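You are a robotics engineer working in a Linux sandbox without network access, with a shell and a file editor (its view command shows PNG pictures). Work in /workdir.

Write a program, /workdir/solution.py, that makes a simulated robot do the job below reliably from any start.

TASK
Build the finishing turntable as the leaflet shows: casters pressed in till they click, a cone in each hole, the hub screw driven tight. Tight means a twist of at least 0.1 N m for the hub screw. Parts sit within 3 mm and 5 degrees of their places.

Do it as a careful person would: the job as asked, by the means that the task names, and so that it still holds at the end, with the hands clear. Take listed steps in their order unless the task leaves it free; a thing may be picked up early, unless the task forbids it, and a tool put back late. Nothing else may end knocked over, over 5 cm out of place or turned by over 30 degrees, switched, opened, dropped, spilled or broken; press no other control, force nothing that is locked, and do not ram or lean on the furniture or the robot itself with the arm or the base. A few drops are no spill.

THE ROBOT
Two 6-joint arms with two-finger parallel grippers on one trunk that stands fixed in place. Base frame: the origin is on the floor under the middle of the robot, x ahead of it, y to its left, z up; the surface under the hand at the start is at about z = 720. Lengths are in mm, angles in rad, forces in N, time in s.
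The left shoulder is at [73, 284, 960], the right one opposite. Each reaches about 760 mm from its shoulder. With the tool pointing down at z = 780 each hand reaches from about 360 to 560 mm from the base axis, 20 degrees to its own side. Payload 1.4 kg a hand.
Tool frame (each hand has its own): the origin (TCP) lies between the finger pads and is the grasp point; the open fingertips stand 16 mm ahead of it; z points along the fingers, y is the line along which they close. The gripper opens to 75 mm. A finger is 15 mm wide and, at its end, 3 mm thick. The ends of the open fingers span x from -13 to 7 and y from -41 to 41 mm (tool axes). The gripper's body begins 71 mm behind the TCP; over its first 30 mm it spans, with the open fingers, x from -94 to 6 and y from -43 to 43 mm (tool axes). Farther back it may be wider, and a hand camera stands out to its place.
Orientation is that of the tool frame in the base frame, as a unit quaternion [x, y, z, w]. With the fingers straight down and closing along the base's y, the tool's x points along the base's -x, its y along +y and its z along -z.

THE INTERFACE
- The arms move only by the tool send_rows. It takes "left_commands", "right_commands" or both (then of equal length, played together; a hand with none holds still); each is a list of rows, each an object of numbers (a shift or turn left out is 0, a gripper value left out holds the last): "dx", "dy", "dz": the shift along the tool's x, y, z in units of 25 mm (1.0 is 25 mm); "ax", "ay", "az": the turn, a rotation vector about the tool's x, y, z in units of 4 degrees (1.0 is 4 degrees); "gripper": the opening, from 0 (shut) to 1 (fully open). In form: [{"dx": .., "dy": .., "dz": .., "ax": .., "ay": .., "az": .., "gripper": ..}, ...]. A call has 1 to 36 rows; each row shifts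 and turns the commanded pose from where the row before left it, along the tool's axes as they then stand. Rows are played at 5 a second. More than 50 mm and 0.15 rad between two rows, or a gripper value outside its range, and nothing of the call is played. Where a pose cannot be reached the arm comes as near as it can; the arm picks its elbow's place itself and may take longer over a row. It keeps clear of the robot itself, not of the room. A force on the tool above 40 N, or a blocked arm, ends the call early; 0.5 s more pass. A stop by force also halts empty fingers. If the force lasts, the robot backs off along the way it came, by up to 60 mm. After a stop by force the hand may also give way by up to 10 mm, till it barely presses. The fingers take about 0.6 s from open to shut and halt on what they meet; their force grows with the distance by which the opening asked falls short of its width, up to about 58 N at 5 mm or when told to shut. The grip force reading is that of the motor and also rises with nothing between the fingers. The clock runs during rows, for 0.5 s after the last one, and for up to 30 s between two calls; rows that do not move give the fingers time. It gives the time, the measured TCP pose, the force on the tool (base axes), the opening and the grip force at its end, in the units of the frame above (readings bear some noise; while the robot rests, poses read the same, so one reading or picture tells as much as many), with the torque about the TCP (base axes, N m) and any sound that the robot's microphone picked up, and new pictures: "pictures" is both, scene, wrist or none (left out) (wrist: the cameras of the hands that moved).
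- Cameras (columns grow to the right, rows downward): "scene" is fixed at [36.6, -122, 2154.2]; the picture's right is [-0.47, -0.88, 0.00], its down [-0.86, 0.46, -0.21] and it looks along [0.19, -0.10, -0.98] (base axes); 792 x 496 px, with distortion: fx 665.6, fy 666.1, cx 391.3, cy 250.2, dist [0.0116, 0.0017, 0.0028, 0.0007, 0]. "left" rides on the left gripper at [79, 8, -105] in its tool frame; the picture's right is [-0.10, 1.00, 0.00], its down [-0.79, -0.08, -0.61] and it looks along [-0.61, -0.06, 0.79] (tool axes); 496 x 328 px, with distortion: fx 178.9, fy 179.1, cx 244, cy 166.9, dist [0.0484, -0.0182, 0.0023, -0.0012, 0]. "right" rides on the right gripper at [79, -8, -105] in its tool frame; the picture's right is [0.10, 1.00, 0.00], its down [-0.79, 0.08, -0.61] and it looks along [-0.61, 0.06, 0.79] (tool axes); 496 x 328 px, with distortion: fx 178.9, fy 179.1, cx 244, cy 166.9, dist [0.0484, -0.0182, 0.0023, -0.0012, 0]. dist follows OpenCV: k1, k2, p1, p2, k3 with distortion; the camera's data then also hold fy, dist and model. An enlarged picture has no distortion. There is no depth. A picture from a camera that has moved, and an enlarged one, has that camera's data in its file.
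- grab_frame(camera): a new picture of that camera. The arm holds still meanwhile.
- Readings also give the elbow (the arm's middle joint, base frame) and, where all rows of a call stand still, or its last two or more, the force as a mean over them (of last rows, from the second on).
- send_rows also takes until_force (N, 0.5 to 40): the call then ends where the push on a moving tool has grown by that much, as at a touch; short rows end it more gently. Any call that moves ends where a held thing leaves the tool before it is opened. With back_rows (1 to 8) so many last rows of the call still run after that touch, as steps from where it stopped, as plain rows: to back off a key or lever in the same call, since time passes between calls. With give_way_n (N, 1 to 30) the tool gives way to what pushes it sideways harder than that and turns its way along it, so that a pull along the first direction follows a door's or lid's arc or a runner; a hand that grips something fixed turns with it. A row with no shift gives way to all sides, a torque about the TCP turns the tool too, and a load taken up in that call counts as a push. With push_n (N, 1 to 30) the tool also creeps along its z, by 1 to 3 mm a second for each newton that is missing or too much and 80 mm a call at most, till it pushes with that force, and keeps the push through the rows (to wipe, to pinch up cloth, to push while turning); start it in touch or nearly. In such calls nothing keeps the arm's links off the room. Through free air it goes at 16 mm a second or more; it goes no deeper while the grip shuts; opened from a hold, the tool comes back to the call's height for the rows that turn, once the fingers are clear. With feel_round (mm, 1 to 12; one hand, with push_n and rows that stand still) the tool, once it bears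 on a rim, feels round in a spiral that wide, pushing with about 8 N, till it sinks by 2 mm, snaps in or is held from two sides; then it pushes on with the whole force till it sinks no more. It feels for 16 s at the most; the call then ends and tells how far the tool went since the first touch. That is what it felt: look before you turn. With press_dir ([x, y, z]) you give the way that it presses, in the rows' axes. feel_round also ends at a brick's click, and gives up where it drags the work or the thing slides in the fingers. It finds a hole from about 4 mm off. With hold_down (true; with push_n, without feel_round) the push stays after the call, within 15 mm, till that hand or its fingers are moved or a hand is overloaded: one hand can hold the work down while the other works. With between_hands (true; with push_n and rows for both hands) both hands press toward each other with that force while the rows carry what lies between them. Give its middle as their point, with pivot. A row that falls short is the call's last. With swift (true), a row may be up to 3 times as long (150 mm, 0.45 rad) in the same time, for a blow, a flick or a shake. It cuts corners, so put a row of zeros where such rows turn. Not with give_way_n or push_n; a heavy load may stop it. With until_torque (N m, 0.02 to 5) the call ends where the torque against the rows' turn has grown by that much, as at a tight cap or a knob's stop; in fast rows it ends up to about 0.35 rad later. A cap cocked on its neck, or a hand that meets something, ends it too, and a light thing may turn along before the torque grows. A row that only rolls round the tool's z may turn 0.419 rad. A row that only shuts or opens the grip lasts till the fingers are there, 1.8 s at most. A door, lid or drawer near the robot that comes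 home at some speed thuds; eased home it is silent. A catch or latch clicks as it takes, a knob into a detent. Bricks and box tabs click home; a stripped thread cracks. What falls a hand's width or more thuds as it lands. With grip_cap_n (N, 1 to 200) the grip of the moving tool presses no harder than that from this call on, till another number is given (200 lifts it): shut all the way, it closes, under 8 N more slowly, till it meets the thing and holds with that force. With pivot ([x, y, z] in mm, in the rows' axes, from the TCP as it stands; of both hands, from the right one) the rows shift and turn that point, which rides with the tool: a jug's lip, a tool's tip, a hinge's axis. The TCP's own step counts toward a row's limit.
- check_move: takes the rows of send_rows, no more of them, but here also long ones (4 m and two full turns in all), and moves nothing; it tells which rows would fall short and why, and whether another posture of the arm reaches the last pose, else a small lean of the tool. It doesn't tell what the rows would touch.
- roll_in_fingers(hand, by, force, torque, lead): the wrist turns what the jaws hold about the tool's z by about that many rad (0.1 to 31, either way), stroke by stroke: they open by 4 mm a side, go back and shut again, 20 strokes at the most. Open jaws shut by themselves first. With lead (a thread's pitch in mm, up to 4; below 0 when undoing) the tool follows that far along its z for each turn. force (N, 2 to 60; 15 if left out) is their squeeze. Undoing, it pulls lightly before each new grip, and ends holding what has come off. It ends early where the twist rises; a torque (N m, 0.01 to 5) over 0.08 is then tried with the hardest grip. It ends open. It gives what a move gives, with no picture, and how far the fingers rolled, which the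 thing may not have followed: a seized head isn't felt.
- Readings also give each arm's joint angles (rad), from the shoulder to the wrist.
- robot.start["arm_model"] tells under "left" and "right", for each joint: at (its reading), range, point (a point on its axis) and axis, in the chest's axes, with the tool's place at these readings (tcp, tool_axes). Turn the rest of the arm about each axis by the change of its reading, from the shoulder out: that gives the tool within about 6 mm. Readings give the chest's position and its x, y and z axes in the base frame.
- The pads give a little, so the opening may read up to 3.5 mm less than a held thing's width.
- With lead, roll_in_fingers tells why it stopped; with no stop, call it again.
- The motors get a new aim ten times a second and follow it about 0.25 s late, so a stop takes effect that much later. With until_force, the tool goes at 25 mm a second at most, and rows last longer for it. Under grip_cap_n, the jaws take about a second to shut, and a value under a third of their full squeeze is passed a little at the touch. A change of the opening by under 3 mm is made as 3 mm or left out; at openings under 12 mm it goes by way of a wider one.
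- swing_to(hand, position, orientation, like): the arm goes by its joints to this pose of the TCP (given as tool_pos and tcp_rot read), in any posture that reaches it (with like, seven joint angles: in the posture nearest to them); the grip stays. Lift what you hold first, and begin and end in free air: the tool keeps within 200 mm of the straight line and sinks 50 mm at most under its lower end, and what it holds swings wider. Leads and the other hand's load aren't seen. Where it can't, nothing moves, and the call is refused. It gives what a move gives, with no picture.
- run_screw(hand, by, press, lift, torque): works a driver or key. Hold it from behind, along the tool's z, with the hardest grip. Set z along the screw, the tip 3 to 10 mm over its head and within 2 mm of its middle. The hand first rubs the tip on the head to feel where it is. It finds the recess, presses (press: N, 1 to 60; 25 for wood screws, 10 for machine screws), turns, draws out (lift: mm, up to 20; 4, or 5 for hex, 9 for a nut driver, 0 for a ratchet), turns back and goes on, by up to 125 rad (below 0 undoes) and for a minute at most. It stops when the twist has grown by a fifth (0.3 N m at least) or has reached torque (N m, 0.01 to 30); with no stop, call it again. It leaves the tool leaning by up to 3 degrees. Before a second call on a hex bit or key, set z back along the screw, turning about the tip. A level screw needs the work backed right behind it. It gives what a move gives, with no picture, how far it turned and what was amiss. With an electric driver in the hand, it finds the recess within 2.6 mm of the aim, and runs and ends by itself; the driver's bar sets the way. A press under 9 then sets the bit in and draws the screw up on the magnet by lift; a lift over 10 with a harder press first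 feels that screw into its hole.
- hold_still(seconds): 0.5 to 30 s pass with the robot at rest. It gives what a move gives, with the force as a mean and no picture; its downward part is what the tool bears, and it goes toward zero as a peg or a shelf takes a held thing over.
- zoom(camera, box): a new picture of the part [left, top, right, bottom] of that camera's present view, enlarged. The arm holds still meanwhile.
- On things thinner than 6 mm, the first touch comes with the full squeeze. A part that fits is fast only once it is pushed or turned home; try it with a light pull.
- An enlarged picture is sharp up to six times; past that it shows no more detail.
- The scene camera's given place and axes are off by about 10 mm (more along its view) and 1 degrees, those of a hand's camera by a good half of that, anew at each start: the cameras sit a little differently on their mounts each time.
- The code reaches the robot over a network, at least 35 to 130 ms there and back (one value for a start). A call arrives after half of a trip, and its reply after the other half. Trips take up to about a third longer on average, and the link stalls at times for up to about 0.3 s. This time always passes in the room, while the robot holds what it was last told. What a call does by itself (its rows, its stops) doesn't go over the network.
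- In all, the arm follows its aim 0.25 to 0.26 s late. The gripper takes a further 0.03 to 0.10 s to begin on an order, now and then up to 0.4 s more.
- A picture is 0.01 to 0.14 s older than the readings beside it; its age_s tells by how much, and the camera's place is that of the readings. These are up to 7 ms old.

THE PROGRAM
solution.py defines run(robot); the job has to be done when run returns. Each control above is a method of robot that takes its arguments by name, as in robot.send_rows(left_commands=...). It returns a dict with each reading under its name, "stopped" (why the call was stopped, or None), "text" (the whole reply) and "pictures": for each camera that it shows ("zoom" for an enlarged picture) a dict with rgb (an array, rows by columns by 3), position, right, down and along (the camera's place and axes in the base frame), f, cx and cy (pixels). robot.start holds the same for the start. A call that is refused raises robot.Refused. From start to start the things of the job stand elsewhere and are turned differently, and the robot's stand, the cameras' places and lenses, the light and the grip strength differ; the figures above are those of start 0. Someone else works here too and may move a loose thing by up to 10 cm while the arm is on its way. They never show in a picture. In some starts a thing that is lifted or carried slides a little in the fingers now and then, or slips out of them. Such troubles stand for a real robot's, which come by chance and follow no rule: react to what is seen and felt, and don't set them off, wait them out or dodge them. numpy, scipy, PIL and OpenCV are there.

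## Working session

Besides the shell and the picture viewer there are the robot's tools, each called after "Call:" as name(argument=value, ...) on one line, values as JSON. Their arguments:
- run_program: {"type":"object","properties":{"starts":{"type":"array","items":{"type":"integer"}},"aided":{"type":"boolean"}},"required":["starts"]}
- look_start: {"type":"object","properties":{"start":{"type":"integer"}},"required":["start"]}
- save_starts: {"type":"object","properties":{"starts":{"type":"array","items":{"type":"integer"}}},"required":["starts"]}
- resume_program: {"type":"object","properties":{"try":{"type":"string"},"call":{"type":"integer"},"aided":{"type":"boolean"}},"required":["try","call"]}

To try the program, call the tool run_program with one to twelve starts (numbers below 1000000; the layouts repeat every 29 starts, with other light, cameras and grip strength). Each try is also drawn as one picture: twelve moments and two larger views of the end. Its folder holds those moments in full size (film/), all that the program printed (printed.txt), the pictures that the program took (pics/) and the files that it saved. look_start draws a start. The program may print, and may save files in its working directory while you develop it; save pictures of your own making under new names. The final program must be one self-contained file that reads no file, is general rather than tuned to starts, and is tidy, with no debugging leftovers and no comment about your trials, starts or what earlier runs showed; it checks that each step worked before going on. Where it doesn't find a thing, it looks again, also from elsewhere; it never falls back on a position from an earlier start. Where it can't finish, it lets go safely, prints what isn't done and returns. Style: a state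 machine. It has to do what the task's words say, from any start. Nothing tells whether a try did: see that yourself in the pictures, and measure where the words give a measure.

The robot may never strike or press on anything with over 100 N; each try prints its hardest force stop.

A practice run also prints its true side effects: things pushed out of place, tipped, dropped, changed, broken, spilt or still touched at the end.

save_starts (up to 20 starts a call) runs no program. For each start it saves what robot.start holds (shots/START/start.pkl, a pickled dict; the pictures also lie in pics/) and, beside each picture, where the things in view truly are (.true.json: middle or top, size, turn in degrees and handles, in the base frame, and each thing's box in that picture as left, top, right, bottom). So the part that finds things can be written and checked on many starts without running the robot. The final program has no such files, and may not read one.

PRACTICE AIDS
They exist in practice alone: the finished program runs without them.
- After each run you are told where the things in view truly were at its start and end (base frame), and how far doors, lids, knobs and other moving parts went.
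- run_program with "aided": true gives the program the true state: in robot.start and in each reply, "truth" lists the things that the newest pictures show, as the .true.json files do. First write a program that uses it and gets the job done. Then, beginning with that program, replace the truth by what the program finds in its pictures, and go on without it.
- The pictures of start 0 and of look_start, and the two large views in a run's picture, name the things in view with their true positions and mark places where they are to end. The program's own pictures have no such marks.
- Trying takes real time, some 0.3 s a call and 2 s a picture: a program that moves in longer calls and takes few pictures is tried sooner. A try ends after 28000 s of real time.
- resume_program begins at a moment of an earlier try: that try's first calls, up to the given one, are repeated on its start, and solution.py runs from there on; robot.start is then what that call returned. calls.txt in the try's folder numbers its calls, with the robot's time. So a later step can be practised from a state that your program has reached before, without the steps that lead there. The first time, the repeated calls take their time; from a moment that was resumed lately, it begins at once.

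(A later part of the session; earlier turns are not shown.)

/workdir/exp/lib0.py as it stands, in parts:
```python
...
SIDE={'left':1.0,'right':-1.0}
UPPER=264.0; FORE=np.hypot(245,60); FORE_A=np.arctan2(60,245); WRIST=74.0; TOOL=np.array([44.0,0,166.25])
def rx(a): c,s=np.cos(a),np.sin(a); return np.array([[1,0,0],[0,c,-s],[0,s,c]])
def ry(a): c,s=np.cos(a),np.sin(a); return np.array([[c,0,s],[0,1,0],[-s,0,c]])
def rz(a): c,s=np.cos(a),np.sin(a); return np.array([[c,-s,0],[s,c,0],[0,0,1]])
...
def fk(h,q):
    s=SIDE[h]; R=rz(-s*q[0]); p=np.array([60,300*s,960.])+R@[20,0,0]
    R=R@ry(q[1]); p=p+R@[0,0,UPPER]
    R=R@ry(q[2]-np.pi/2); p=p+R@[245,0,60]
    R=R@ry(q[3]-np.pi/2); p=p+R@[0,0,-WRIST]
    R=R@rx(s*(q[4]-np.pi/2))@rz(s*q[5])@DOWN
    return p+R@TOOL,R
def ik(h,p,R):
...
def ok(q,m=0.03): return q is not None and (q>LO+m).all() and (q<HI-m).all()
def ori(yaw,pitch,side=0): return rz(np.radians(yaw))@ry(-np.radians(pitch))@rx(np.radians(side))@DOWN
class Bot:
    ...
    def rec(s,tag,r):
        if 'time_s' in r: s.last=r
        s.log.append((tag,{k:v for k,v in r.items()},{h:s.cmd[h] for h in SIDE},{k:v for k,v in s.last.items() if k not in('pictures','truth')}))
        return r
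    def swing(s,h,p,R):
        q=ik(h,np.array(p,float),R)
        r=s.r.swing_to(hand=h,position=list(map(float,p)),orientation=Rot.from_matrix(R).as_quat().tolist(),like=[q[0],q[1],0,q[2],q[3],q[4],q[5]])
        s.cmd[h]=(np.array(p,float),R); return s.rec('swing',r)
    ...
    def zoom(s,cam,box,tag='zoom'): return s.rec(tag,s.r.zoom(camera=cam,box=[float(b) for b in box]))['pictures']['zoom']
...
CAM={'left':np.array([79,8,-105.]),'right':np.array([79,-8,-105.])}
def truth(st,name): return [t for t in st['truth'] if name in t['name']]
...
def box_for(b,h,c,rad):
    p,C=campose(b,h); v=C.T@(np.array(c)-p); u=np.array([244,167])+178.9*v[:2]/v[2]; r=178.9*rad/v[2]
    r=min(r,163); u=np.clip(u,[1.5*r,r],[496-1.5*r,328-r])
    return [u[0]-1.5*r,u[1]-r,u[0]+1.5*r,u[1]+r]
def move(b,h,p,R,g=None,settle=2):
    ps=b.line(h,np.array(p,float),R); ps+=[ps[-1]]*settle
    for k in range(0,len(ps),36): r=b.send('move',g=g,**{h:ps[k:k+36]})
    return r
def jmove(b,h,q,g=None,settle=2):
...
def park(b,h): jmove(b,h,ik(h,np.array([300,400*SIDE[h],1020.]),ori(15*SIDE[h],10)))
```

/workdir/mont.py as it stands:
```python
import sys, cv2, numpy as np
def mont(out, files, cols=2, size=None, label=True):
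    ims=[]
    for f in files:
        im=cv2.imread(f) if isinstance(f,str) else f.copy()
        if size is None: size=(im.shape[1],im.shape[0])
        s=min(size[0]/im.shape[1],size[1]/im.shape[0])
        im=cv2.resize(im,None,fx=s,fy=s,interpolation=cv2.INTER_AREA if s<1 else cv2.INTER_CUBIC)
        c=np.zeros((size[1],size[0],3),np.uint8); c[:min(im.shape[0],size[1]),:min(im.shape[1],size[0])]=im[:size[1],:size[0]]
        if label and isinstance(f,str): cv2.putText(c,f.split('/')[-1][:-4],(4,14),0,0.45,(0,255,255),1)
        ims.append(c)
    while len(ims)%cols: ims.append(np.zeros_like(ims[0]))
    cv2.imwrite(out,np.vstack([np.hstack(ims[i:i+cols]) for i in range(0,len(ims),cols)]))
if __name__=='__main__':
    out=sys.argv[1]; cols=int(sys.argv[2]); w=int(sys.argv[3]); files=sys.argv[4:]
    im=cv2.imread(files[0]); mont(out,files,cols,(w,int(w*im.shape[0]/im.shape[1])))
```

View /workdir/view/a.png

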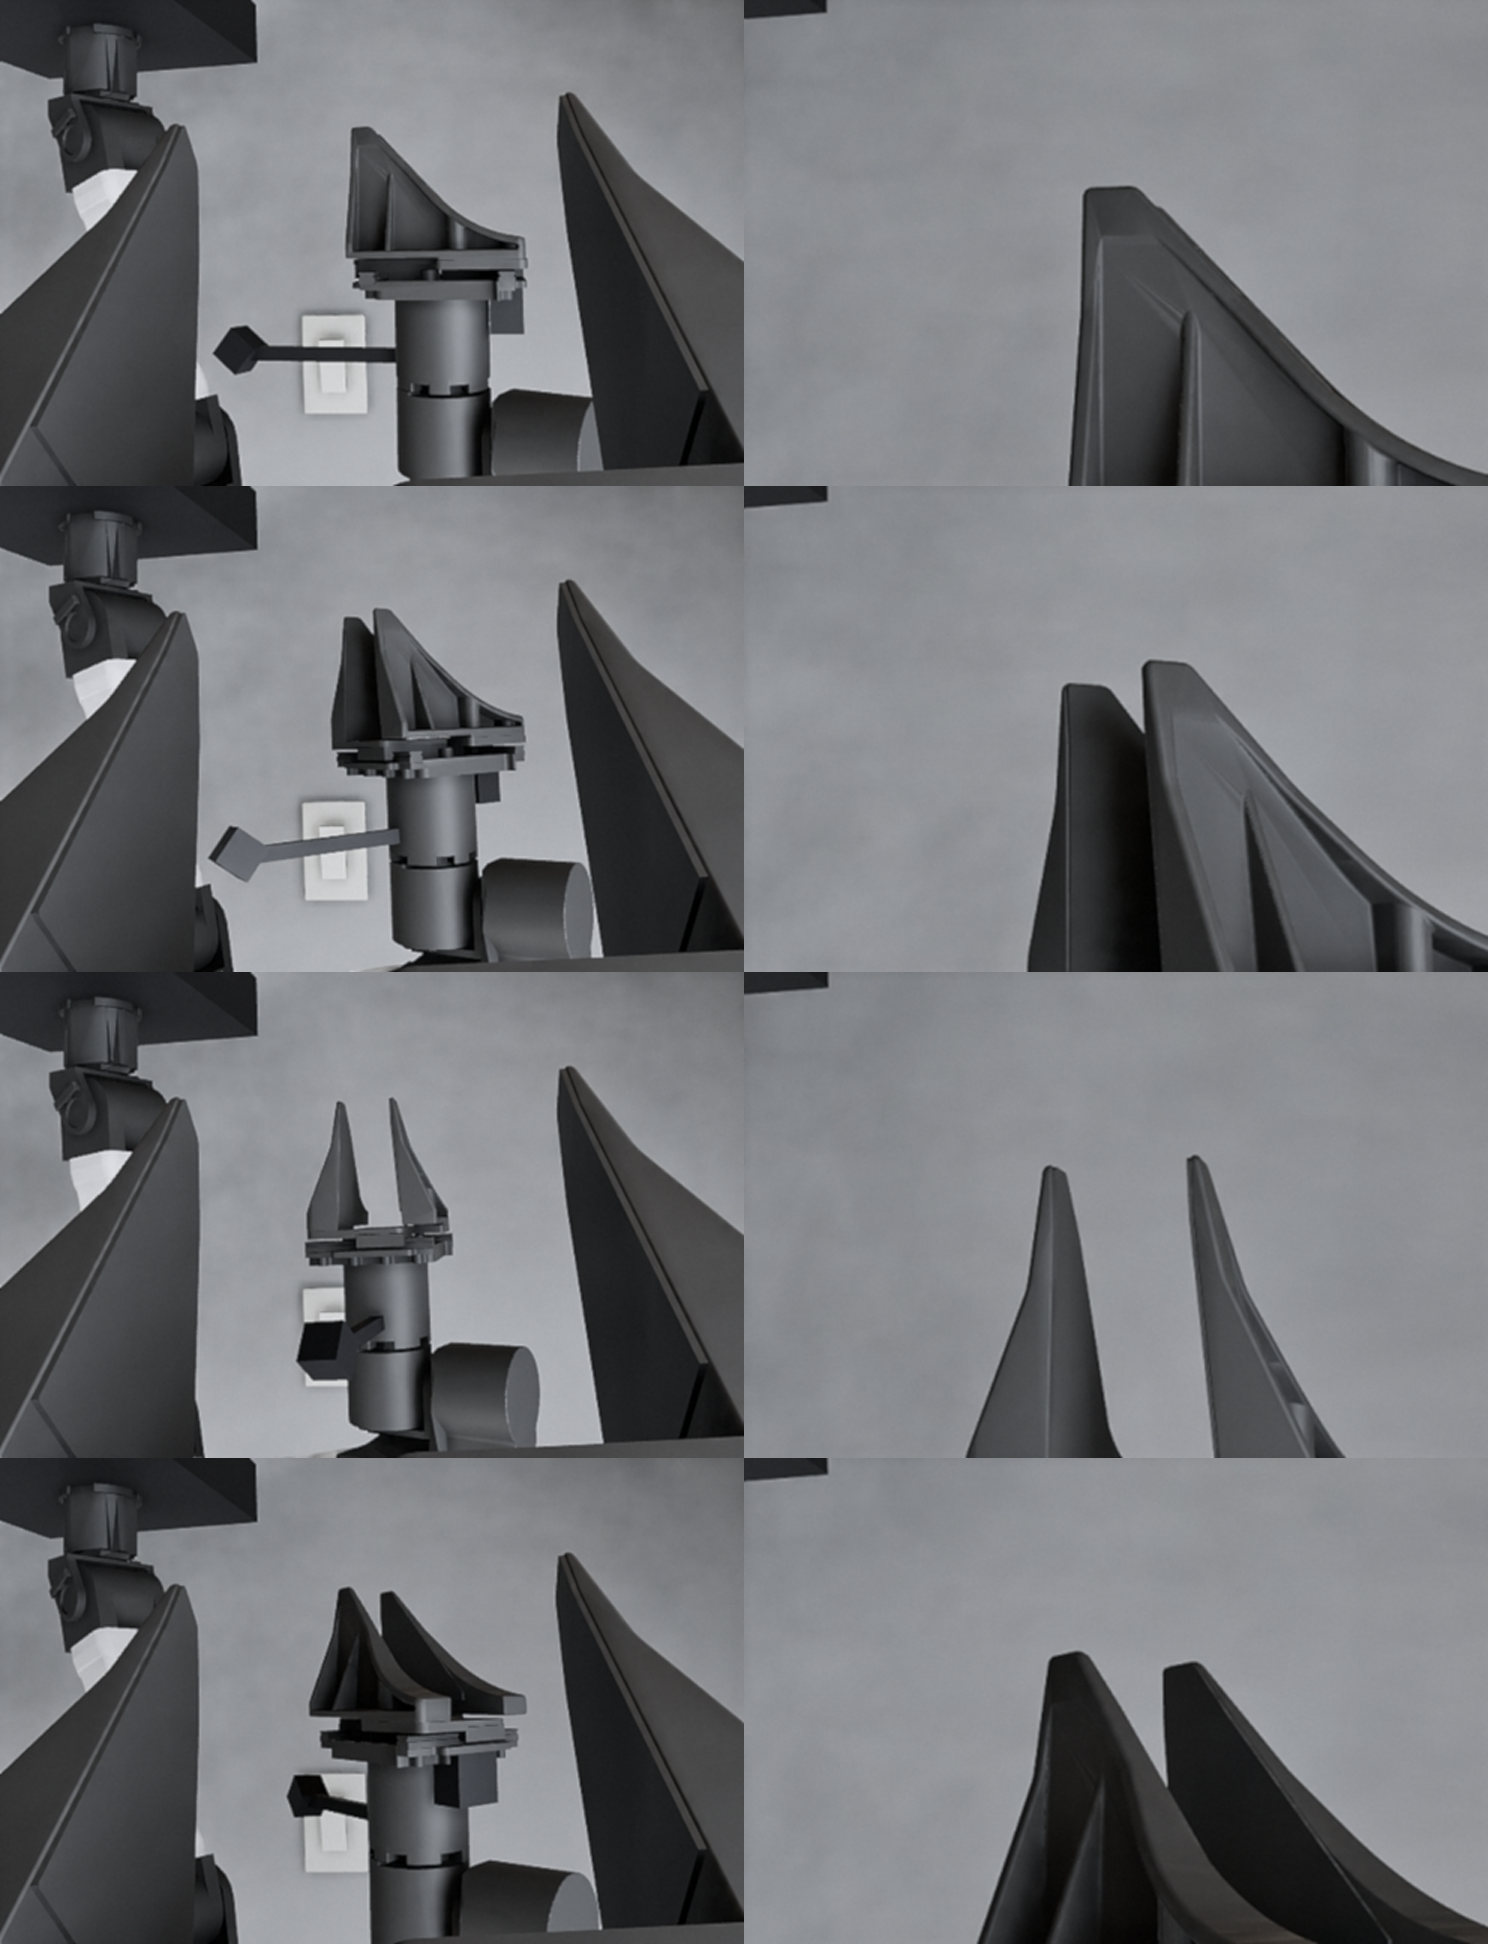

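View /workdir/view/b.png

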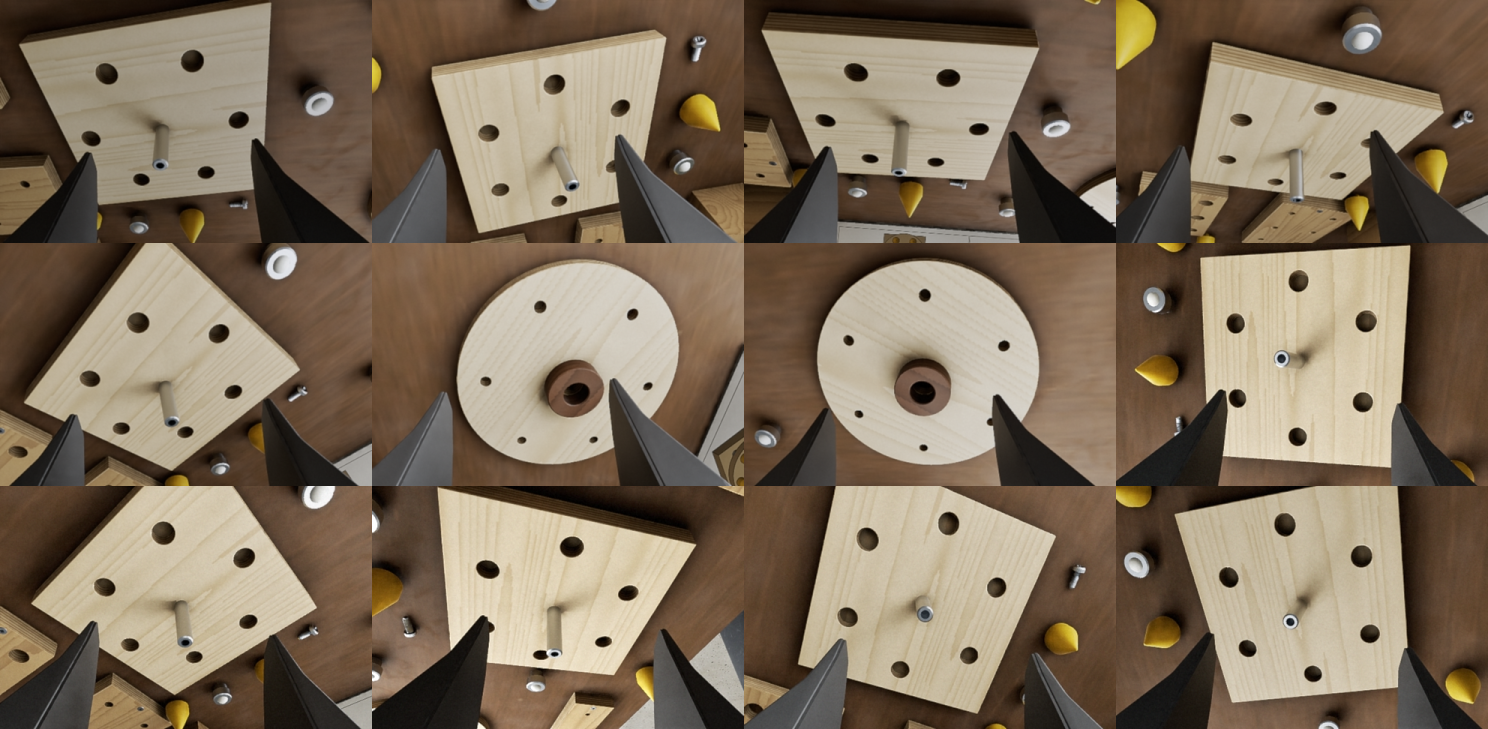

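```bash
cd /workdir; cat > an1.py <<'E'
import pickle,cv2,numpy as np,sys,itertools
from scipy.optimize import least_squares
from scipy.ndimage import map_coordinates
exec(open('exp/lib0.py').read())
def blobs(rgb):
    g=cv2.GaussianBlur(rgb[:,:,0].astype(np.float32),(0,0),0.7)
    cl=cv2.morphologyEx(g,cv2.MORPH_CLOSE,cv2.getStructuringElement(cv2.MORPH_ELLIPSE,(45,45)))
    m=((g<0.68*cl)&(cl>110)).astype(np.uint8)
    out=[]
    for c in cv2.findContours(m,cv2.RETR_LIST,cv2.CHAIN_APPROX_NONE)[0]:
        if len(c)<12: continue
        e=cv2.fitEllipse(c); A=cv2.contourArea(c)
        if abs(A/(np.pi*e[1][0]*e[1][1]/4+1e-9)-1)<0.08 and max(e[1])<50 and e[1][0]>0.35*e[1][1]: out.append([*e[0],max(e[1])/2])
    return np.array(out)
def proj(z,R,p,X):
    v=(X-p)@R; return v[...,:2]/v[...,2:]*z['f']+[z['cx'],z['cy']]
def edges(g,uv,n,L):
    t=np.arange(-L,L+.01,0.5); P=uv[:,None]+n[:,None]*t[:,None]
    v=map_coordinates(g,[P[...,1],P[...,0]],order=1,cval=np.nan); d=np.nan_to_num(v[:,2:]-v[:,:-2])
    k=np.clip(d.argmax(1),1,d.shape[1]-2); i=np.arange(len(k)); a,b,c=d[i,k-1],d[i,k],d[i,k+1]
    return t[k+1]+0.25*np.clip((a-c)/np.minimum(a-2*b+c,-1e-6),-1,1),b
def fit(z,c,yaw,kind,RH,rh,H):
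    R0=np.array([z['right'],z['down'],z['along']]).T; R0=Rot.from_matrix(R0).as_matrix(); p0=np.array(z['position'])
    B=blobs(z['rgb']); 
    if len(B)<4: return
    d=np.c_[(B[:,:2]-[z['cx'],z['cy']])/z['f'],np.ones(len(B))]@R0.T; W=p0+d*((H-p0[2])/d[:,2])[:,None]
    best=(0,)
    for i,j in itertools.permutations(range(len(B)),2):
        v=W[j,:2]-W[i,:2]
        if abs(np.linalg.norm(v)/RH-1)>0.2: continue
        cc=W[i,:2]+rz(np.pi/3)[:2,:2]@v
        if np.linalg.norm(cc-c[:2])>50: continue
        a=np.arctan2(*(W[i,:2]-cc)[::-1]); a=yaw+(a-yaw+np.pi/6)%(np.pi/3)-np.pi/6
        hs=cc+np.linalg.norm(v)*np.c_[np.cos(a+np.arange(6)*np.pi/3),np.sin(a+np.arange(6)*np.pi/3)]
        D=np.linalg.norm(hs[:,None]-W[None,:,:2],axis=2); sc=np.maximum(0,1-D.min(1)/40)[D.min(1)<16].sum()
        if sc>best[0]: best=(sc,D.argmin(1),D.min(1)<16)
    if best[0]<3.7: return
    A=yaw+np.arange(6)*np.pi/3; hs=np.c_[c[0]+RH*np.cos(A),c[1]+RH*np.sin(A),np.full(6,H)]
    pose=lambda x:(Rot.from_rotvec(x[:3]).as_matrix()@R0,p0+x[3:6])
    x=least_squares(lambda x:(proj(z,*pose(x),hs[best[2]])-B[best[1][best[2]],:2]).ravel(),np.zeros(6),x_scale=[.01]*3+[3]*3).x
    g=cv2.GaussianBlur(np.log(z['rgb'][:,:,0].astype(np.float32)+60),(0,0),0.6)
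    a=np.arange(32)*np.pi/16; N=np.tile(np.c_[np.cos(a),np.sin(a),0*a],(int(best[2].sum()),1)); C=np.repeat(hs[best[2]],32,0); T=np.cross([0,0,1],N)
    x=np.r_[x,rh]
    for L in (3,2):
        uv=proj(z,*pose(x),C+N*x[6]); t=proj(z,*pose(x),C+N*x[6]+T*.1)-uv; n=np.c_[t[:,1],-t[:,0]]; n/=np.linalg.norm(n,axis=1)[:,None]
        n*=np.sign(((proj(z,*pose(x),C+N*(x[6]+.1))-uv)*n).sum(1))[:,None]
        o,w=edges(g,uv,n,L); tg=uv+n*o[:,None]
        r=least_squares(lambda x:((proj(z,*pose(x),C+N*x[6])-tg)*n).sum(1)*(w>0.03),x,loss='cauchy',f_scale=0.3,x_scale=[.01]*3+[3]*3+[1]); x=r.x
    return pose(x),(R0,p0),x,np.median(abs(r.fun)),best[2].sum()
if __name__=='__main__':
    res={}
    for s in (1,2,14):
        st,log=pickle.load(open(f'runs/007_start{s}/log.pkl','rb'))
        for t,r,cmd,l in log:
            if t[0] in SIDE:
                z=r['pictures']['zoom']; tr=truth(st,t[1])[0]; base=t[1]=='base'
                f=fit(z,np.array(tr['centre']),np.radians(tr['yaw']+(0 if base else 0)),t[1],*((66,7.5,738) if base else (70,4.5,734)))
                if f is None: continue
                (R,p),(R0,p0),x,e,n=f
                res.setdefault((s,t[0]),[]).append(dict(R=R,p=p,R0=R0,p0=p0,l=l,name=t[1],z=z,cmd=cmd[t[0]]))
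                if s==1: print(t,np.degrees(x[:3]).round(1),x[3:6].round(1),x[6].round(2),e.round(2),n)
    print({k:len(v) for k,v in res.items()})
    pickle.dump(res,open('view/pnp.pkl','wb'))
E
python3 an1.py | awk 'NR%2==0'
```

```text
('left', 'base') [ 4.1  0.8 -1.8] [-1.6 15.6  4.4] 8.24 0.13 6
('left', 'base') [ 4.   1.2 -2. ] [14.1  7.6  9.8] 8.32 0.11 6
('left', 'base') [ 4.1  1.3 -1.8] [11.5 16.2 10.1] 8.28 0.1 5
('left', 'base') [ 4.6  0.7 -1.7] [13.8  1.4  7.9] 8.28 0.12 6
('left', 'base') [ 3.8  1.4 -1.9] [10.6 16.4  8.8] 8.26 0.12 5
('left', 'base') [ 3.5  1.4 -2. ] [ 9.8 15.6  8.7] 8.3 0.17 6
('left', 'base') [ 3.7  1.2 -2. ] [ 6.9 15.9 10.5] 8.27 0.11 6
('left', 'base') [ 3.4  1.2 -1.8] [ 4.2 17.3  8.3] 8.28 0.12 6
('left', 'base') [ 3.7  1.3 -2.1] [13.2 10.4  9. ] 8.31 0.13 5
('left', 'base') [ 4.   0.7 -1.8] [ 2.8 17.8 10.1] 8.24 0.13 6
('left', 'platter') [ 2.4  3.1 -1.8] [3.2 7.8 6.4] 3.92 0.16 5
('left', 'platter') [ 2.1  2.8 -2.3] [-2.9 -8.1 -1.9] 3.98 0.13 6
('left', 'platter') [ 2.3  2.7 -2.1] [11.1  4.  10.9] 4.03 0.1 5
('left', 'platter') [ 2.1  3.  -1.8] [-2.1  4.2  2.4] 3.95 0.2 5
('left', 'platter') [ 1.8  2.7 -2.3] [2.  3.4 7.8] 4.0 0.12 5
('left', 'platter') [ 1.4  3.3 -1.8] [8.4 4.9 4.7] 4.02 0.11 5
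('right', 'base') [ 0.3 -0.6 -1.5] [-9.9  1.5  5.1] 8.35 0.14 6
('right', 'base') [ 0.6 -0.8 -1.1] [-11.    5.5   3.3] 8.27 0.15 6
('right', 'base') [-0.6  0.  -1.2] [-5.8 -8.   4.4] 8.28 0.15 5
('right', 'base') [ 0.5 -1.3 -1.6] [-2.8  7.2  4.1] 8.34 0.12 6
('right', 'base') [ 0.2 -0.7 -1.9] [-6.2 -4.4  6.3] 8.35 0.09 6
('right', 'base') [ 0.  -1.8 -1.4] [-0.5  8.8  4.3] 8.38 0.08 6
('right', 'base') [ 0.9 -0.7 -1.2] [-11.3   4.3   3.1] 8.21 0.17 6
('right', 'base') [ 0.  -1.7 -1.5] [-3.5  7.5  4.1] 8.38 0.08 6
('right', 'base') [-0.5 -1.5 -1.8] [-0.1  4.6  6.5] 8.38 0.08 6
('right', 'base') [ 0.6 -1.1 -1.8] [-7.1  8.   0.5] 8.32 0.13 6
('right', 'base') [ 0.6 -1.  -1.7] [-9.5  5.1  4. ] 8.34 0.1 6
{(1, 'left'): 33, (1, 'right'): 22, (2, 'left'): 34, (2, 'right'): 22, (14, 'left'): 32, (14, 'right'): 20}
```

```bash
cd /workdir; cat > an2.py <<'E'
from an1 import *
res=pickle.load(open('view/pnp.pkl','rb'))
def joints(h,q):
    s=SIDE[h]; P=[np.array([60,300*s,960.])]; A=[np.array([0,0,-s])]
    R=rz(-s*q[0]); p=P[0]+R@[20,0,0]; P.append(p); A.append(R[:,1])
    R=R@ry(q[1]); p=p+R@[0,0,UPPER]; P.append(p); A.append(R[:,1])
    R=R@ry(q[2]-np.pi/2); p=p+R@[245,0,60]; P.append(p); A.append(R[:,1])
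    R=R@ry(q[3]-np.pi/2); p=p+R@[0,0,-WRIST]; P.append(p); A.append(s*R[:,0])
    R=R@rx(s*(q[4]-np.pi/2)); P.append(p); A.append(s*R[:,2])
    return np.array(P),np.array(A),p-R[:,2]*70
def grav(h,q):
    P,A,g=joints(h,q); ms=[((P[1]+P[2])/2,1.47,1),((P[2]+P[3])/2,0.98,2),((P[3]+P[4])/2,0.47,3),(P[4],0.4,4),(g,0.6,5)]
    return np.array([sum(A[j]@np.cross(c-P[j],[0,0,-9.81*m])/1000 for c,m,k in ms if k>=j) for j in range(6)])
def ana(s,use,verbose=False):
    st,_=pickle.load(open(f'runs/007_start{s}/log.pkl','rb'))
    C={n:np.array(truth(st,n)[0]['centre']) for n in('base','platter')}; C['base'][2]=738; C['platter'][2]=734
    D=[]
    for h in SIDE:
        for d in res[s,h]:
            p=np.array(d['l'][h+'_tool_pos']); R=Rot.from_quat(d['l'][h+'_tcp_rot']).as_matrix(); q=ik(h,p,R)
            D.append(dict(d,h=h,q=q,g=grav(h,q),lag=np.tanh((ik(h,*d['cmd'])-q)/0.004),mR=R.T@d['R0'],mp=R.T@(d['p0']-p)))
    M={h:(Rot.from_matrix([d['mR'] for d in D if d['h']==h]).mean().as_matrix(),np.mean([d['mp'] for d in D if d['h']==h],0)) for h in SIDE}
    def f(x,raw=False):
        out=[]
        for d in D:
            h=d['h']; y=x[:36] if h=='left' else x[36:72]; k=72+(0 if d['name']=='base' else 5)
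            q=d['q']+y[:6]
            if 'g' in use: q=q+y[12:18]*d['g']
            if 'b' in use: q=q+y[18:24]*d['lag']
            if 's' in use: q=q+y[18:24]*np.tanh(d['g']/0.03)
            if 'k' in use: q=q+y[30:36]*(d['q']-[0,0.5,1.4,1,1.57,0])
            p,R=fk(h,q); Rc=R@Rot.from_rotvec(y[6:9]).as_matrix()@M[h][0]; pc=p+R@(M[h][1]+y[9:12]*1000)
            if 'w' in use:
                W=Rot.from_rotvec(y[24:27]).as_matrix(); o=np.array([60,300*SIDE[h],920]); Rc=W@Rc; pc=W@(pc-o)+o+y[27:30]*1000
            c=C[d['name']]; c2=c+x[k:k+3]*1000
            out.append(np.r_[np.degrees(Rot.from_matrix(rz(x[k+3])@d['R']@Rc.T).as_rotvec())/0.15,(Rc@(d['R'].T@(c-d['p'])*(1+x[k+4]))+pc-c2)/0.4])
        if raw: return np.array(out)*([.15]*3+[.4]*3)
        sg=np.r_[[.05]*6,[.01]*3,[.005]*3,[.01]*6,[.01]*6,[.01]*3,[.005]*3,[.02]*6]
        return np.r_[np.ravel(out),x/np.r_[sg,sg,[.0003,.0003,.0005,.01,.02],[.0003,.0003,.0005,.3,.02]]]
    r=least_squares(f,np.zeros(82),x_scale=.01,loss='soft_l1',max_nfev=12); e=f(r.x,True)
    print(s,use,'rms',np.sqrt((e**2).mean(0)).round(2),'med',np.median(abs(e),0).round(2))
    if verbose:
        for k in (0,36): print((r.x[k:k+36]*1000).reshape(6,6).round(1))
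        print(r.x[72:]*1000)
    return D,e
if __name__=='__main__':
    for s in (1,2):
        for use in ('','g','gb','gw','gk','gs'): ana(s,use)
    ana(2,'gbwk',True)
E
time python3 an2.py
```

```text
1  rms [0.43 0.41 0.22 1.23 1.28 1.26] med [0.25 0.3  0.16 0.71 1.05 0.96]
1 g rms [0.61 0.77 0.24 2.21 1.63 1.4 ] med [0.49 0.6  0.19 1.23 1.18 0.94]
1 gb rms [1.6  0.92 1.68 2.71 4.49 1.77] med [1.38 0.73 1.79 1.91 3.   1.02]
1 gw rms [0.27 0.39 0.25 1.53 2.39 1.31] med [0.18 0.24 0.2  1.24 1.51 0.75]
1 gk rms [0.57 0.71 0.35 2.05 1.58 1.52] med [0.38 0.53 0.25 1.14 1.04 1.11]
1 gs rms [1.21 0.88 1.17 2.32 2.22 1.72] med [0.91 0.72 1.16 1.81 1.6  1.26]
2  rms [0.27 0.29 0.34 0.94 0.83 1.01] med [0.17 0.13 0.21 0.4  0.63 0.75]
2 g rms [0.54 0.54 1.17 1.2  1.06 0.98] med [0.36 0.24 0.44 0.54 0.64 0.67]
2 gb rms [0.87 1.38 0.94 0.89 1.41 1.1 ] med [0.84 0.9  0.85 0.53 0.79 0.72]
2 gw rms [1.21 0.39 0.45 0.81 1.1  0.93] med [0.36 0.27 0.29 0.54 0.63 0.66]
2 gk rms [0.43 0.44 0.57 0.94 1.71 1.18] med [0.32 0.23 0.26 0.59 0.96 0.78]
2 gs rms [0.35 0.42 0.63 0.86 0.99 0.94] med [0.28 0.22 0.31 0.46 0.52 0.62]
2 gbwk rms [1.65 1.49 1.68 1.67 2.79 1.54] med [1.57 1.36 1.72 1.03 2.24 0.89]
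[[-3.1  0.1  1.1  2.1  2.3  1.8]
 [-1.6  1.9 -2.3  3.8  4.7 -4.9]
 [-0.  -0.9  5.3  0.4 -0.  -0. ]
 [-1.1 -1.1  1.2 -1.   0.2  0.1]
 [ 1.5 -0.8  3.1  2.6  3.2  4.4]
 [-1.9 -0.3  0.6 -0.2  0.  -0.5]]
[[-0.  -0.3  0.4  0.6  2.1 -1.4]
 [ 1.4  0.1 -1.1  3.9 -3.  -3.4]
 [-0.  -1.2  2.1  0.2  0.1 -0. ]
 [ 0.1 -0.5  0.4 -0.4  0.1  0.2]
 [-1.3 -1.6 -0.  -1.  -3.9  1.6]
 [ 0.3  0.2 -0.2 -0.1 -0.3 -0.6]]
[-0.498 -1.203 -3.917 -2.288 -3.313 -1.464  2.001 -1.267 -0.621 -0.195]
real	1m16.900s
user	1m29.738s
sys	0m0.348s
```

```bash
cd /workdir; python3 - <<'E'
s=open('an2.py').read()
s=s.replace("r=least_squares(f,np.zeros(82),x_scale=.01,loss='soft_l1',max_nfev=12); e=f(r.x,True)","""x=np.zeros(82)
    for it in range(4):
        r0=f(x)
        if it<2: J=np.array([(f(x+1e-6*np.eye(82)[i])-r0)/1e-6 for i in range(82)]).T
        w=np.ones(len(r0)) if it<2 else (1+(r0/2)**2)**-0.25
        x=x-np.linalg.lstsq(J*w[:,None],r0*w,rcond=None)[0]
    class r: pass
    r.x=x; e=f(r.x,True)""")
s=s.replace("('','g','gb','gw','gk','gs')","('','g','gb','gw','gk','gs','gbwk')")
open('an2.py','w').write(s)
E
time python3 an2.py
```

```text
1  rms [0.23 0.2  0.19 0.93 1.02 1.09] med [0.19 0.11 0.15 0.53 0.68 0.63]
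1 g rms [0.24 0.23 0.18 0.76 1.   0.75] med [0.15 0.12 0.15 0.53 0.73 0.49]
1 gb rms [0.24 0.22 0.11 0.42 0.49 0.45] med [0.14 0.12 0.06 0.26 0.25 0.26]
1 gw rms [0.12 0.13 0.18 0.66 0.93 0.65] med [0.07 0.1  0.16 0.46 0.65 0.42]
1 gk rms [0.22 0.18 0.22 0.72 0.95 0.77] med [0.16 0.09 0.15 0.43 0.62 0.42]
1 gs rms [0.25 0.22 0.18 0.76 0.98 0.75] med [0.16 0.11 0.14 0.5  0.76 0.49]
1 gbwk rms [0.1  0.08 0.08 0.3  0.39 0.23] med [0.06 0.06 0.06 0.18 0.21 0.14]
2  rms [0.3  0.25 0.18 1.03 0.87 1.03] med [0.22 0.17 0.15 0.49 0.67 0.88]
2 g rms [0.28 0.22 0.18 0.92 0.84 0.8 ] med [0.18 0.14 0.16 0.66 0.62 0.56]
2 gb rms [0.27 0.19 0.1  0.56 0.51 0.53] med [0.19 0.11 0.06 0.35 0.33 0.25]
2 gw rms [0.11 0.15 0.17 0.75 0.81 0.64] med [0.06 0.12 0.15 0.58 0.58 0.43]
2 gk rms [0.26 0.18 0.21 0.87 0.81 0.81] med [0.17 0.12 0.13 0.55 0.63 0.56]
2 gs rms [0.28 0.23 0.18 0.87 0.85 0.79] med [0.16 0.13 0.16 0.52 0.58 0.54]
2 gbwk rms [0.1  0.11 0.06 0.38 0.38 0.29] med [0.06 0.07 0.04 0.25 0.29 0.16]
2 gbwk rms [0.1  0.11 0.06 0.38 0.38 0.29] med [0.06 0.07 0.04 0.25 0.29 0.16]
[[  9.2 -19.5 -20.   51.6  16.9  35.9]
 [ -5.9   1.   -2.7   0.5   2.9  -6.5]
 [ -0.    3.4   3.6   1.4   0.8  -0. ]
 [ -3.5  -1.9   0.   -1.2  -0.8  -0.7]
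 [ -1.1 -16.4  -0.4  11.2   1.9  -3.6]
 [ -0.5 -15.7   1.5  -8.9 -11.9   0.3]]
[[  9.    7.5 -13.6   0.7  22.2 -53.4]
 [  3.1  -9.9  -0.9   3.9  -2.4  -8.4]
 [  0.    1.    1.6   1.1  -0.4  -0. ]
 [ -2.4  -1.3  -0.4  -0.2  -0.3   0.1]
 [ -3.6 -17.1   0.4  -3.    3.9  -1.3]
 [-10.8  -7.2  -1.3  -4.5  -9.3  -1.1]]
[  0.052   0.075   2.152   3.329 -33.732  -0.068  -0.095  -1.931 -12.953  -4.661]
real	0m17.545s
user	0m20.502s
sys	0m0.416s
```

```bash
cd /workdir; sed -i 's/(66,7.5,738) if base else (70,4.5,734)/(64,8,740) if base else (70,4,732)/' an1.py; python3 an1.py | tail -1; sed -i "s/\[2\]=738/[2]=740/; s/\[2\]=734/[2]=732/" an2.py; python3 - <<'E'
from an2 import *
for s in (1,2,14): ana(s,'gbw',True)
E
```

```text
{(1, 'left'): 33, (1, 'right'): 22, (2, 'left'): 34, (2, 'right'): 22, (14, 'left'): 31, (14, 'right'): 20}
1 gbw rms [0.1  0.09 0.08 0.32 0.4  0.26] med [0.06 0.05 0.06 0.24 0.19 0.15]
[[  8.6  -8.7   4.4  75.6  23.8 -19.4]
 [  1.4  -2.2  -0.5   3.3   2.9  -0.9]
 [ -0.    1.2  -3.   11.2  18.9   0. ]
 [ -3.5  -1.9   0.2  -0.4  -1.    0. ]
 [ -1.9  -9.9  -0.3  14.2  -1.3  -7.4]
 [ -0.    0.    0.   -0.   -0.    0. ]]
[[  1.9   0.5  -1.4 -22.2   2.2  20.2]
 [-10.   -2.   -0.1   0.    1.8   0.2]
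 [  0.    0.7   2.4   7.7   8.4  -0. ]
 [ -3.3  -1.8  -0.9  -1.7  -1.4  -1.1]
 [ -5.  -12.5   0.1  -2.2  -0.9   1.7]
 [  0.    0.   -0.   -0.    0.   -0. ]]
[-0.111 -0.287  0.245 10.222 -1.611  0.088  0.298 -0.198  9.307 -0.347]
2 gbw rms [0.1  0.11 0.08 0.38 0.42 0.29] med [0.05 0.08 0.05 0.24 0.34 0.16]
[[  9.1  10.1  -9.2  40.   17.8  35.4]
 [ -5.8   1.2  -2.7   0.5   2.9  -7.1]
 [  0.    0.3   3.   10.6  23.5   0. ]
 [ -3.5  -1.9   0.   -1.3  -0.8  -0.5]
 [ -2.  -15.6  -0.4  11.3   1.8  -1.1]
 [  0.    0.    0.    0.   -0.   -0. ]]
[[  1.1   3.3   2.5  -5.6  21.9 -53.3]
 [  3.1  -9.6  -0.8   3.8  -2.5  -6.2]
 [  0.    0.1   0.3   4.6   7.1   0. ]
 [ -2.5  -1.2  -0.3  -0.1  -0.3  -0.4]
 [ -9.1 -11.8   0.   -3.1   4.    1.8]
 [  0.   -0.    0.    0.   -0.   -0. ]]
[  0.044   0.018   0.399   2.727  -3.372  -0.061  -0.038  -0.407 -13.358  -3.172]
14 gbw rms [0.1  0.12 0.08 0.47 0.49 0.28] med [0.07 0.06 0.04 0.29 0.27 0.15]
[[ 11.1  -4.4   8.1  90.6  33.   13.4]
 [  0.5   2.8   0.4  -0.8  -2.    5.2]
 [  0.    1.   -1.4  16.3  29.5  -0. ]
 [ -3.7  -2.2   0.   -0.5  -1.6  -1.8]
 [  3.8 -12.1  -0.4  20.8  -1.7  -5.3]
 [ -0.    0.    0.   -0.   -0.    0. ]]
[[ -6.1  -0.9  -5.9  21.2  -5.1  56.3]
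 [ -5.4  -0.6   2.2  13.8  -0.8 -18.2]
 [  0.    0.5   1.8  12.7   5.3   0. ]
 [ -3.1  -1.8  -0.7  -1.3  -1.8  -1.9]
 [ -7.9  -4.8  -0.2   4.2  -2.4   0.3]
 [  0.    0.    0.    0.    0.    0. ]]
[-0.043 -0.424  0.548 -1.983  3.365 -0.004  0.451 -0.485  1.689  5.85 ]
```

```bash
cd /workdir; python3 - <<'E'
import pickle,cv2,numpy as np
from mont import mont
ims=[]
for s in (0,2,7,8,9,12,13,14,17,19,22,25):
    p=pickle.load(open(f'shots/{s}/start.pkl','rb'))['pictures']['scene']
    X,Y=np.meshgrid(np.arange(950,50,-2.5),np.arange(600,-850,-2.5),indexing='ij')
    v=(np.dstack([X,Y,0*X+720])-p['position'])@np.array([p['right'],p['down'],p['along']]).T
    uv=(v[...,:2]/v[...,2:]*p['f']+[p['cx'],p['cy']]).astype(np.float32)
    im=cv2.remap(np.ascontiguousarray(p['rgb'][:,:,::-1]),uv[...,0],uv[...,1],cv2.INTER_LINEAR)
    for y in (300,-300):
        for r in (500,620): cv2.circle(im,(int((600-y)/2.5),int((950-60)/2.5)),int(r/2.5),(255,255,0),1)
    cv2.putText(im,str(s),(5,25),0,.8,(0,0,255),2); ims.append(im)
mont('view/a.png',ims,3,(540,335))
E
```

```text
(no output)
```

View /workdir/view/a.png

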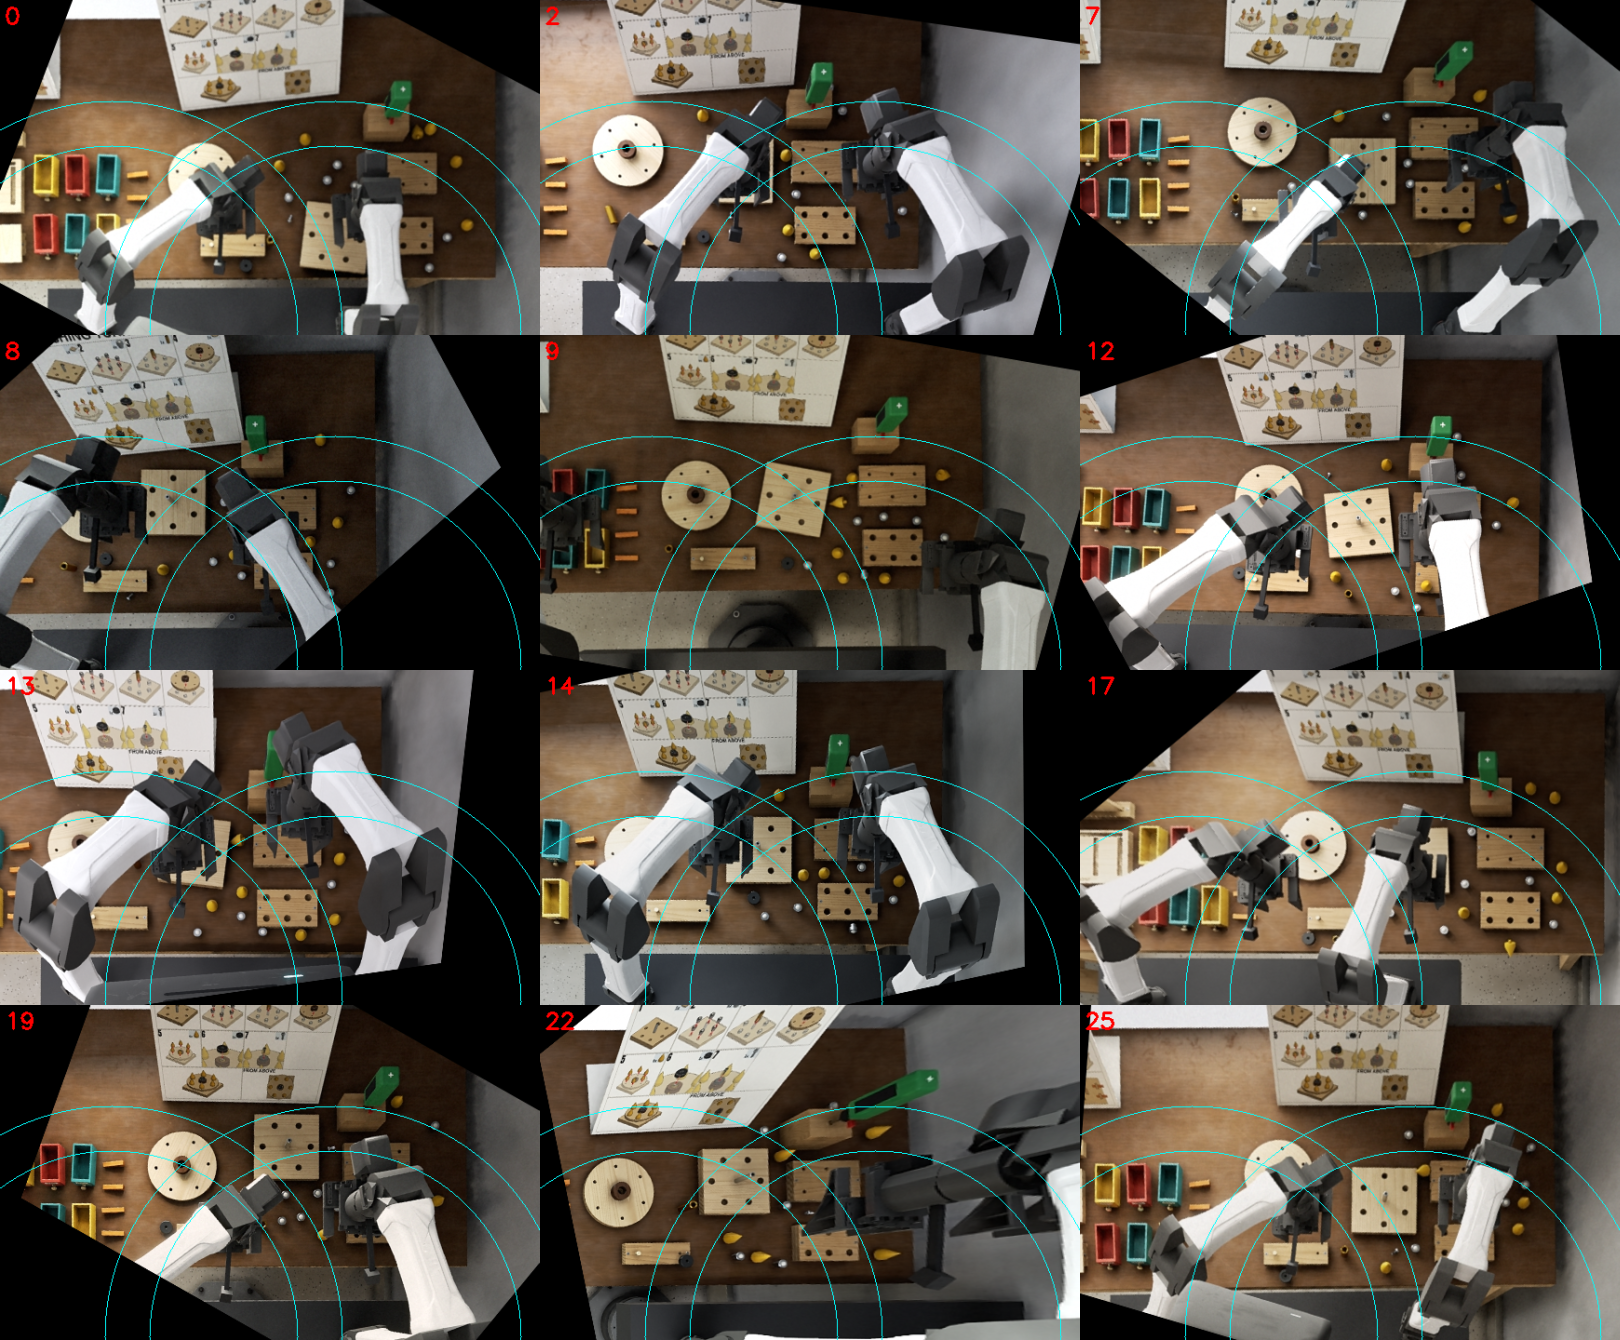

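```bash
cd /workdir; cat > exp/e4.py <<'E'
def sproj(z,X):
    v=(np.array(X)-z['position'])@np.array([z['right'],z['down'],z['along']]).T
    return v[:2]/v[2]*z['f']+[z['cx'],z['cy']],z['f']/v[2]
def look(b,h,c,dist,rad,tag,pitch,yaws=(0,-30,30,-60,60,-90,90)):
    az=np.degrees(np.arctan2(c[1]-300*SIDE[h],c[0]-60))
    for y in yaws:
        R=ori(az+y,pitch); camp=c-R@np.array([-0.5,0,0.866])*dist; p=camp-R@CAM[h]; q=ik(h,p,R)
        if ok(q) and ok(ik(h,p+[0,0,120],R)): break
    else: print('no',tag); return
    jmove(b,h,ik(h,p+[0,0,120],R),settle=0); move(b,h,p,R)
    z=b.zoom(h,box_for(b,h,c,rad+25),'pre')
    b.zoom(h,box_for(b,h,c,rad),tag); move(b,h,p+[0,0,120],R,settle=0)
def go(b):
    for h in SIDE: park(b,h)
    sc=b.r.start['pictures']['scene']; T=b.r.start['truth']
    seen=set()
    for t in T:
        k=(t['name'],t['tilt'])
        if k in seen: continue
        seen.add(k); c=np.array(t['centre']); u,s=sproj(sc,c); r=s*(55 if 'turnt' in t['name'] else 45)
        b.zoom('scene',[u[0]-1.6*r,u[1]-r,u[0]+1.6*r,u[1]+r],('scene',)+k)
    g=sc['rgb'].astype(int); m=(g[...,1]>g[...,0]+30)&(g[...,1]>g[...,2]+15); v,u=np.nonzero(m); u,v=np.median(u),np.median(v)
    b.zoom('scene',[u-100,v-45,u+100,v+85],('scene','driver'))
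    b.zoom('scene',[u-50,v+5,u+50,v+70],('scene','driver2'))
    seen=set()
    for t in sorted(T,key=lambda t:-abs(t['centre'][0]-450)*-1):
        k=(t['name'],t['tilt'])
        if k in seen: continue
        seen.add(k); c=np.array(t['centre']); h='left' if c[1]>0 else 'right'
        if 'base' in t['name']: c[2]=775
        look(b,h,c,230,40,('wrist',)+k,30); park(b,h)
E
cat exp/lib0.py exp/e4.py > solution.py
```

```text
(no output)
```

Call:
run_program(starts=[16,25], aided=true)

```text
start 16: the program ran to its end; ended at 54 s after 53 calls; force stops 0; side effects: none; picture: runs/008_start16/film.png
truly, at the start (base frame, mm): turntable base middle [458.0, 105.0, 753.0], turned -84.0 degrees; bronze sleeve middle [231.0, 298.0, 743.0], turned -113.0 degrees; turntable platter middle [497.0, 365.0, 734.0], turned -128.0 degrees; hub washer middle [320.0, 140.0, 724.0], turned -137.0 degrees; painting cone middle [285.0, -209.0, 753.0], turned 26.0 degrees; painting cone middle [245.0, -133.0, 743.0], turned -5.0 degrees; painting cone middle [398.0, -102.0, 730.0], turned 115.0 degrees; painting cone middle [275.0, -279.0, 743.0], turned -158.0 degrees; painting cone middle [468.0, -327.0, 743.0], turned 29.0 degrees; painting cone middle [557.0, -218.0, 743.0], turned -75.0 degrees; ball caster middle [560.0, -323.0, 732.0], turned 151.0 degrees; ball caster middle [283.0, 3.0, 732.0], turned 44.0 degrees; ball caster middle [292.0, -342.0, 732.0], turned 172.0 degrees; ball caster middle [617.0, -242.0, 732.0], turned 109.0 degrees; ball caster middle [374.0, -53.0, 732.0], turned 90.0 degrees; ball caster middle [425.0, -43.0, 732.0], turned -70.0 degrees
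truly, at the end (base frame, mm): turntable base middle [458.0, 105.0, 753.0], turned -84.0 degrees; bronze sleeve middle [231.0, 298.0, 743.0], turned -113.0 degrees; turntable platter middle [497.0, 365.0, 734.0], turned -128.0 degrees; hub washer middle [320.0, 140.0, 724.0], turned -137.0 degrees; painting cone middle [285.0, -209.0, 753.0], turned 26.0 degrees; painting cone middle [245.0, -133.0, 743.0], turned -5.0 degrees; painting cone middle [398.0, -102.0, 730.0], turned 115.0 degrees; painting cone middle [275.0, -279.0, 743.0], turned -158.0 degrees; painting cone middle [468.0, -327.0, 743.0], turned 29.0 degrees; painting cone middle [557.0, -218.0, 743.0], turned -75.0 degrees; ball caster middle [560.0, -323.0, 732.0], turned 151.0 degrees; ball caster middle [283.0, 3.0, 732.0], turned 44.0 degrees; ball caster middle [292.0, -342.0, 732.0], turned 172.0 degrees; ball caster middle [617.0, -242.0, 732.0], turned 109.0 degrees; ball caster middle [374.0, -53.0, 732.0], turned 90.0 degrees; ball caster middle [425.0, -43.0, 732.0], turned -70.0 degrees

start 25: the program ran to its end; ended at 53 s after 53 calls; force stops 0; side effects: none; picture: runs/008_start25/film.png
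truly, at the start (base frame, mm): turntable base middle [425.0, -241.0, 753.0], turned 179.0 degrees; bronze sleeve middle [289.0, -134.0, 743.0], turned -158.0 degrees; turntable platter middle [500.0, 38.0, 734.0], turned -128.0 degrees; hub washer middle [230.0, 24.0, 724.0], turned 45.0 degrees; painting cone middle [418.0, -615.0, 743.0], turned 113.0 degrees; painting cone middle [347.0, -600.0, 743.0], turned -30.0 degrees; painting cone middle [666.0, -548.0, 743.0], turned -45.0 degrees; painting cone middle [248.0, -245.0, 743.0], turned 15.0 degrees; painting cone middle [384.0, -456.0, 743.0], turned -88.0 degrees; painting cone middle [503.0, -343.0, 739.0], turned 166.0 degrees; ball caster middle [464.0, -619.0, 732.0], turned 9.0 degrees; ball caster middle [232.0, -421.0, 732.0], turned 162.0 degrees; ball caster middle [564.0, -636.0, 732.0], turned -68.0 degrees; ball caster middle [417.0, -565.0, 732.0], turned -84.0 degrees; ball caster middle [599.0, -309.0, 732.0], turned -101.0 degrees; ball caster middle [298.0, -323.0, 732.0], turned -63.0 degrees
truly, at the end (base frame, mm): turntable base middle [425.0, -241.0, 753.0], turned 179.0 degrees; bronze sleeve middle [289.0, -134.0, 743.0], turned -158.0 degrees; turntable platter middle [500.0, 38.0, 734.0], turned -128.0 degrees; hub washer middle [230.0, 24.0, 724.0], turned 45.0 degrees; painting cone middle [418.0, -615.0, 743.0], turned 113.0 degrees; painting cone middle [303.0, -601.0, 730.0], turned -118.0 degrees; painting cone middle [666.0, -548.0, 743.0], turned -45.0 degrees; painting cone middle [248.0, -245.0, 743.0], turned 15.0 degrees; painting cone middle [384.0, -456.0, 743.0], turned -88.0 degrees; painting cone middle [503.0, -343.0, 739.0], turned 166.0 degrees; ball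 caster middle [464.0, -619.0, 732.0], turned 9.0 degrees; ball caster middle [232.0, -421.0, 732.0], turned 162.0 degrees; ball caster middle [564.0, -636.0, 732.0], turned -68.0 degrees; ball caster middle [417.0, -565.0, 732.0], turned -84.0 degrees; ball caster middle [599.0, -309.0, 732.0], turned -101.0 degrees; ball caster middle [298.0, -323.0, 732.0], turned -63.0 degrees
```

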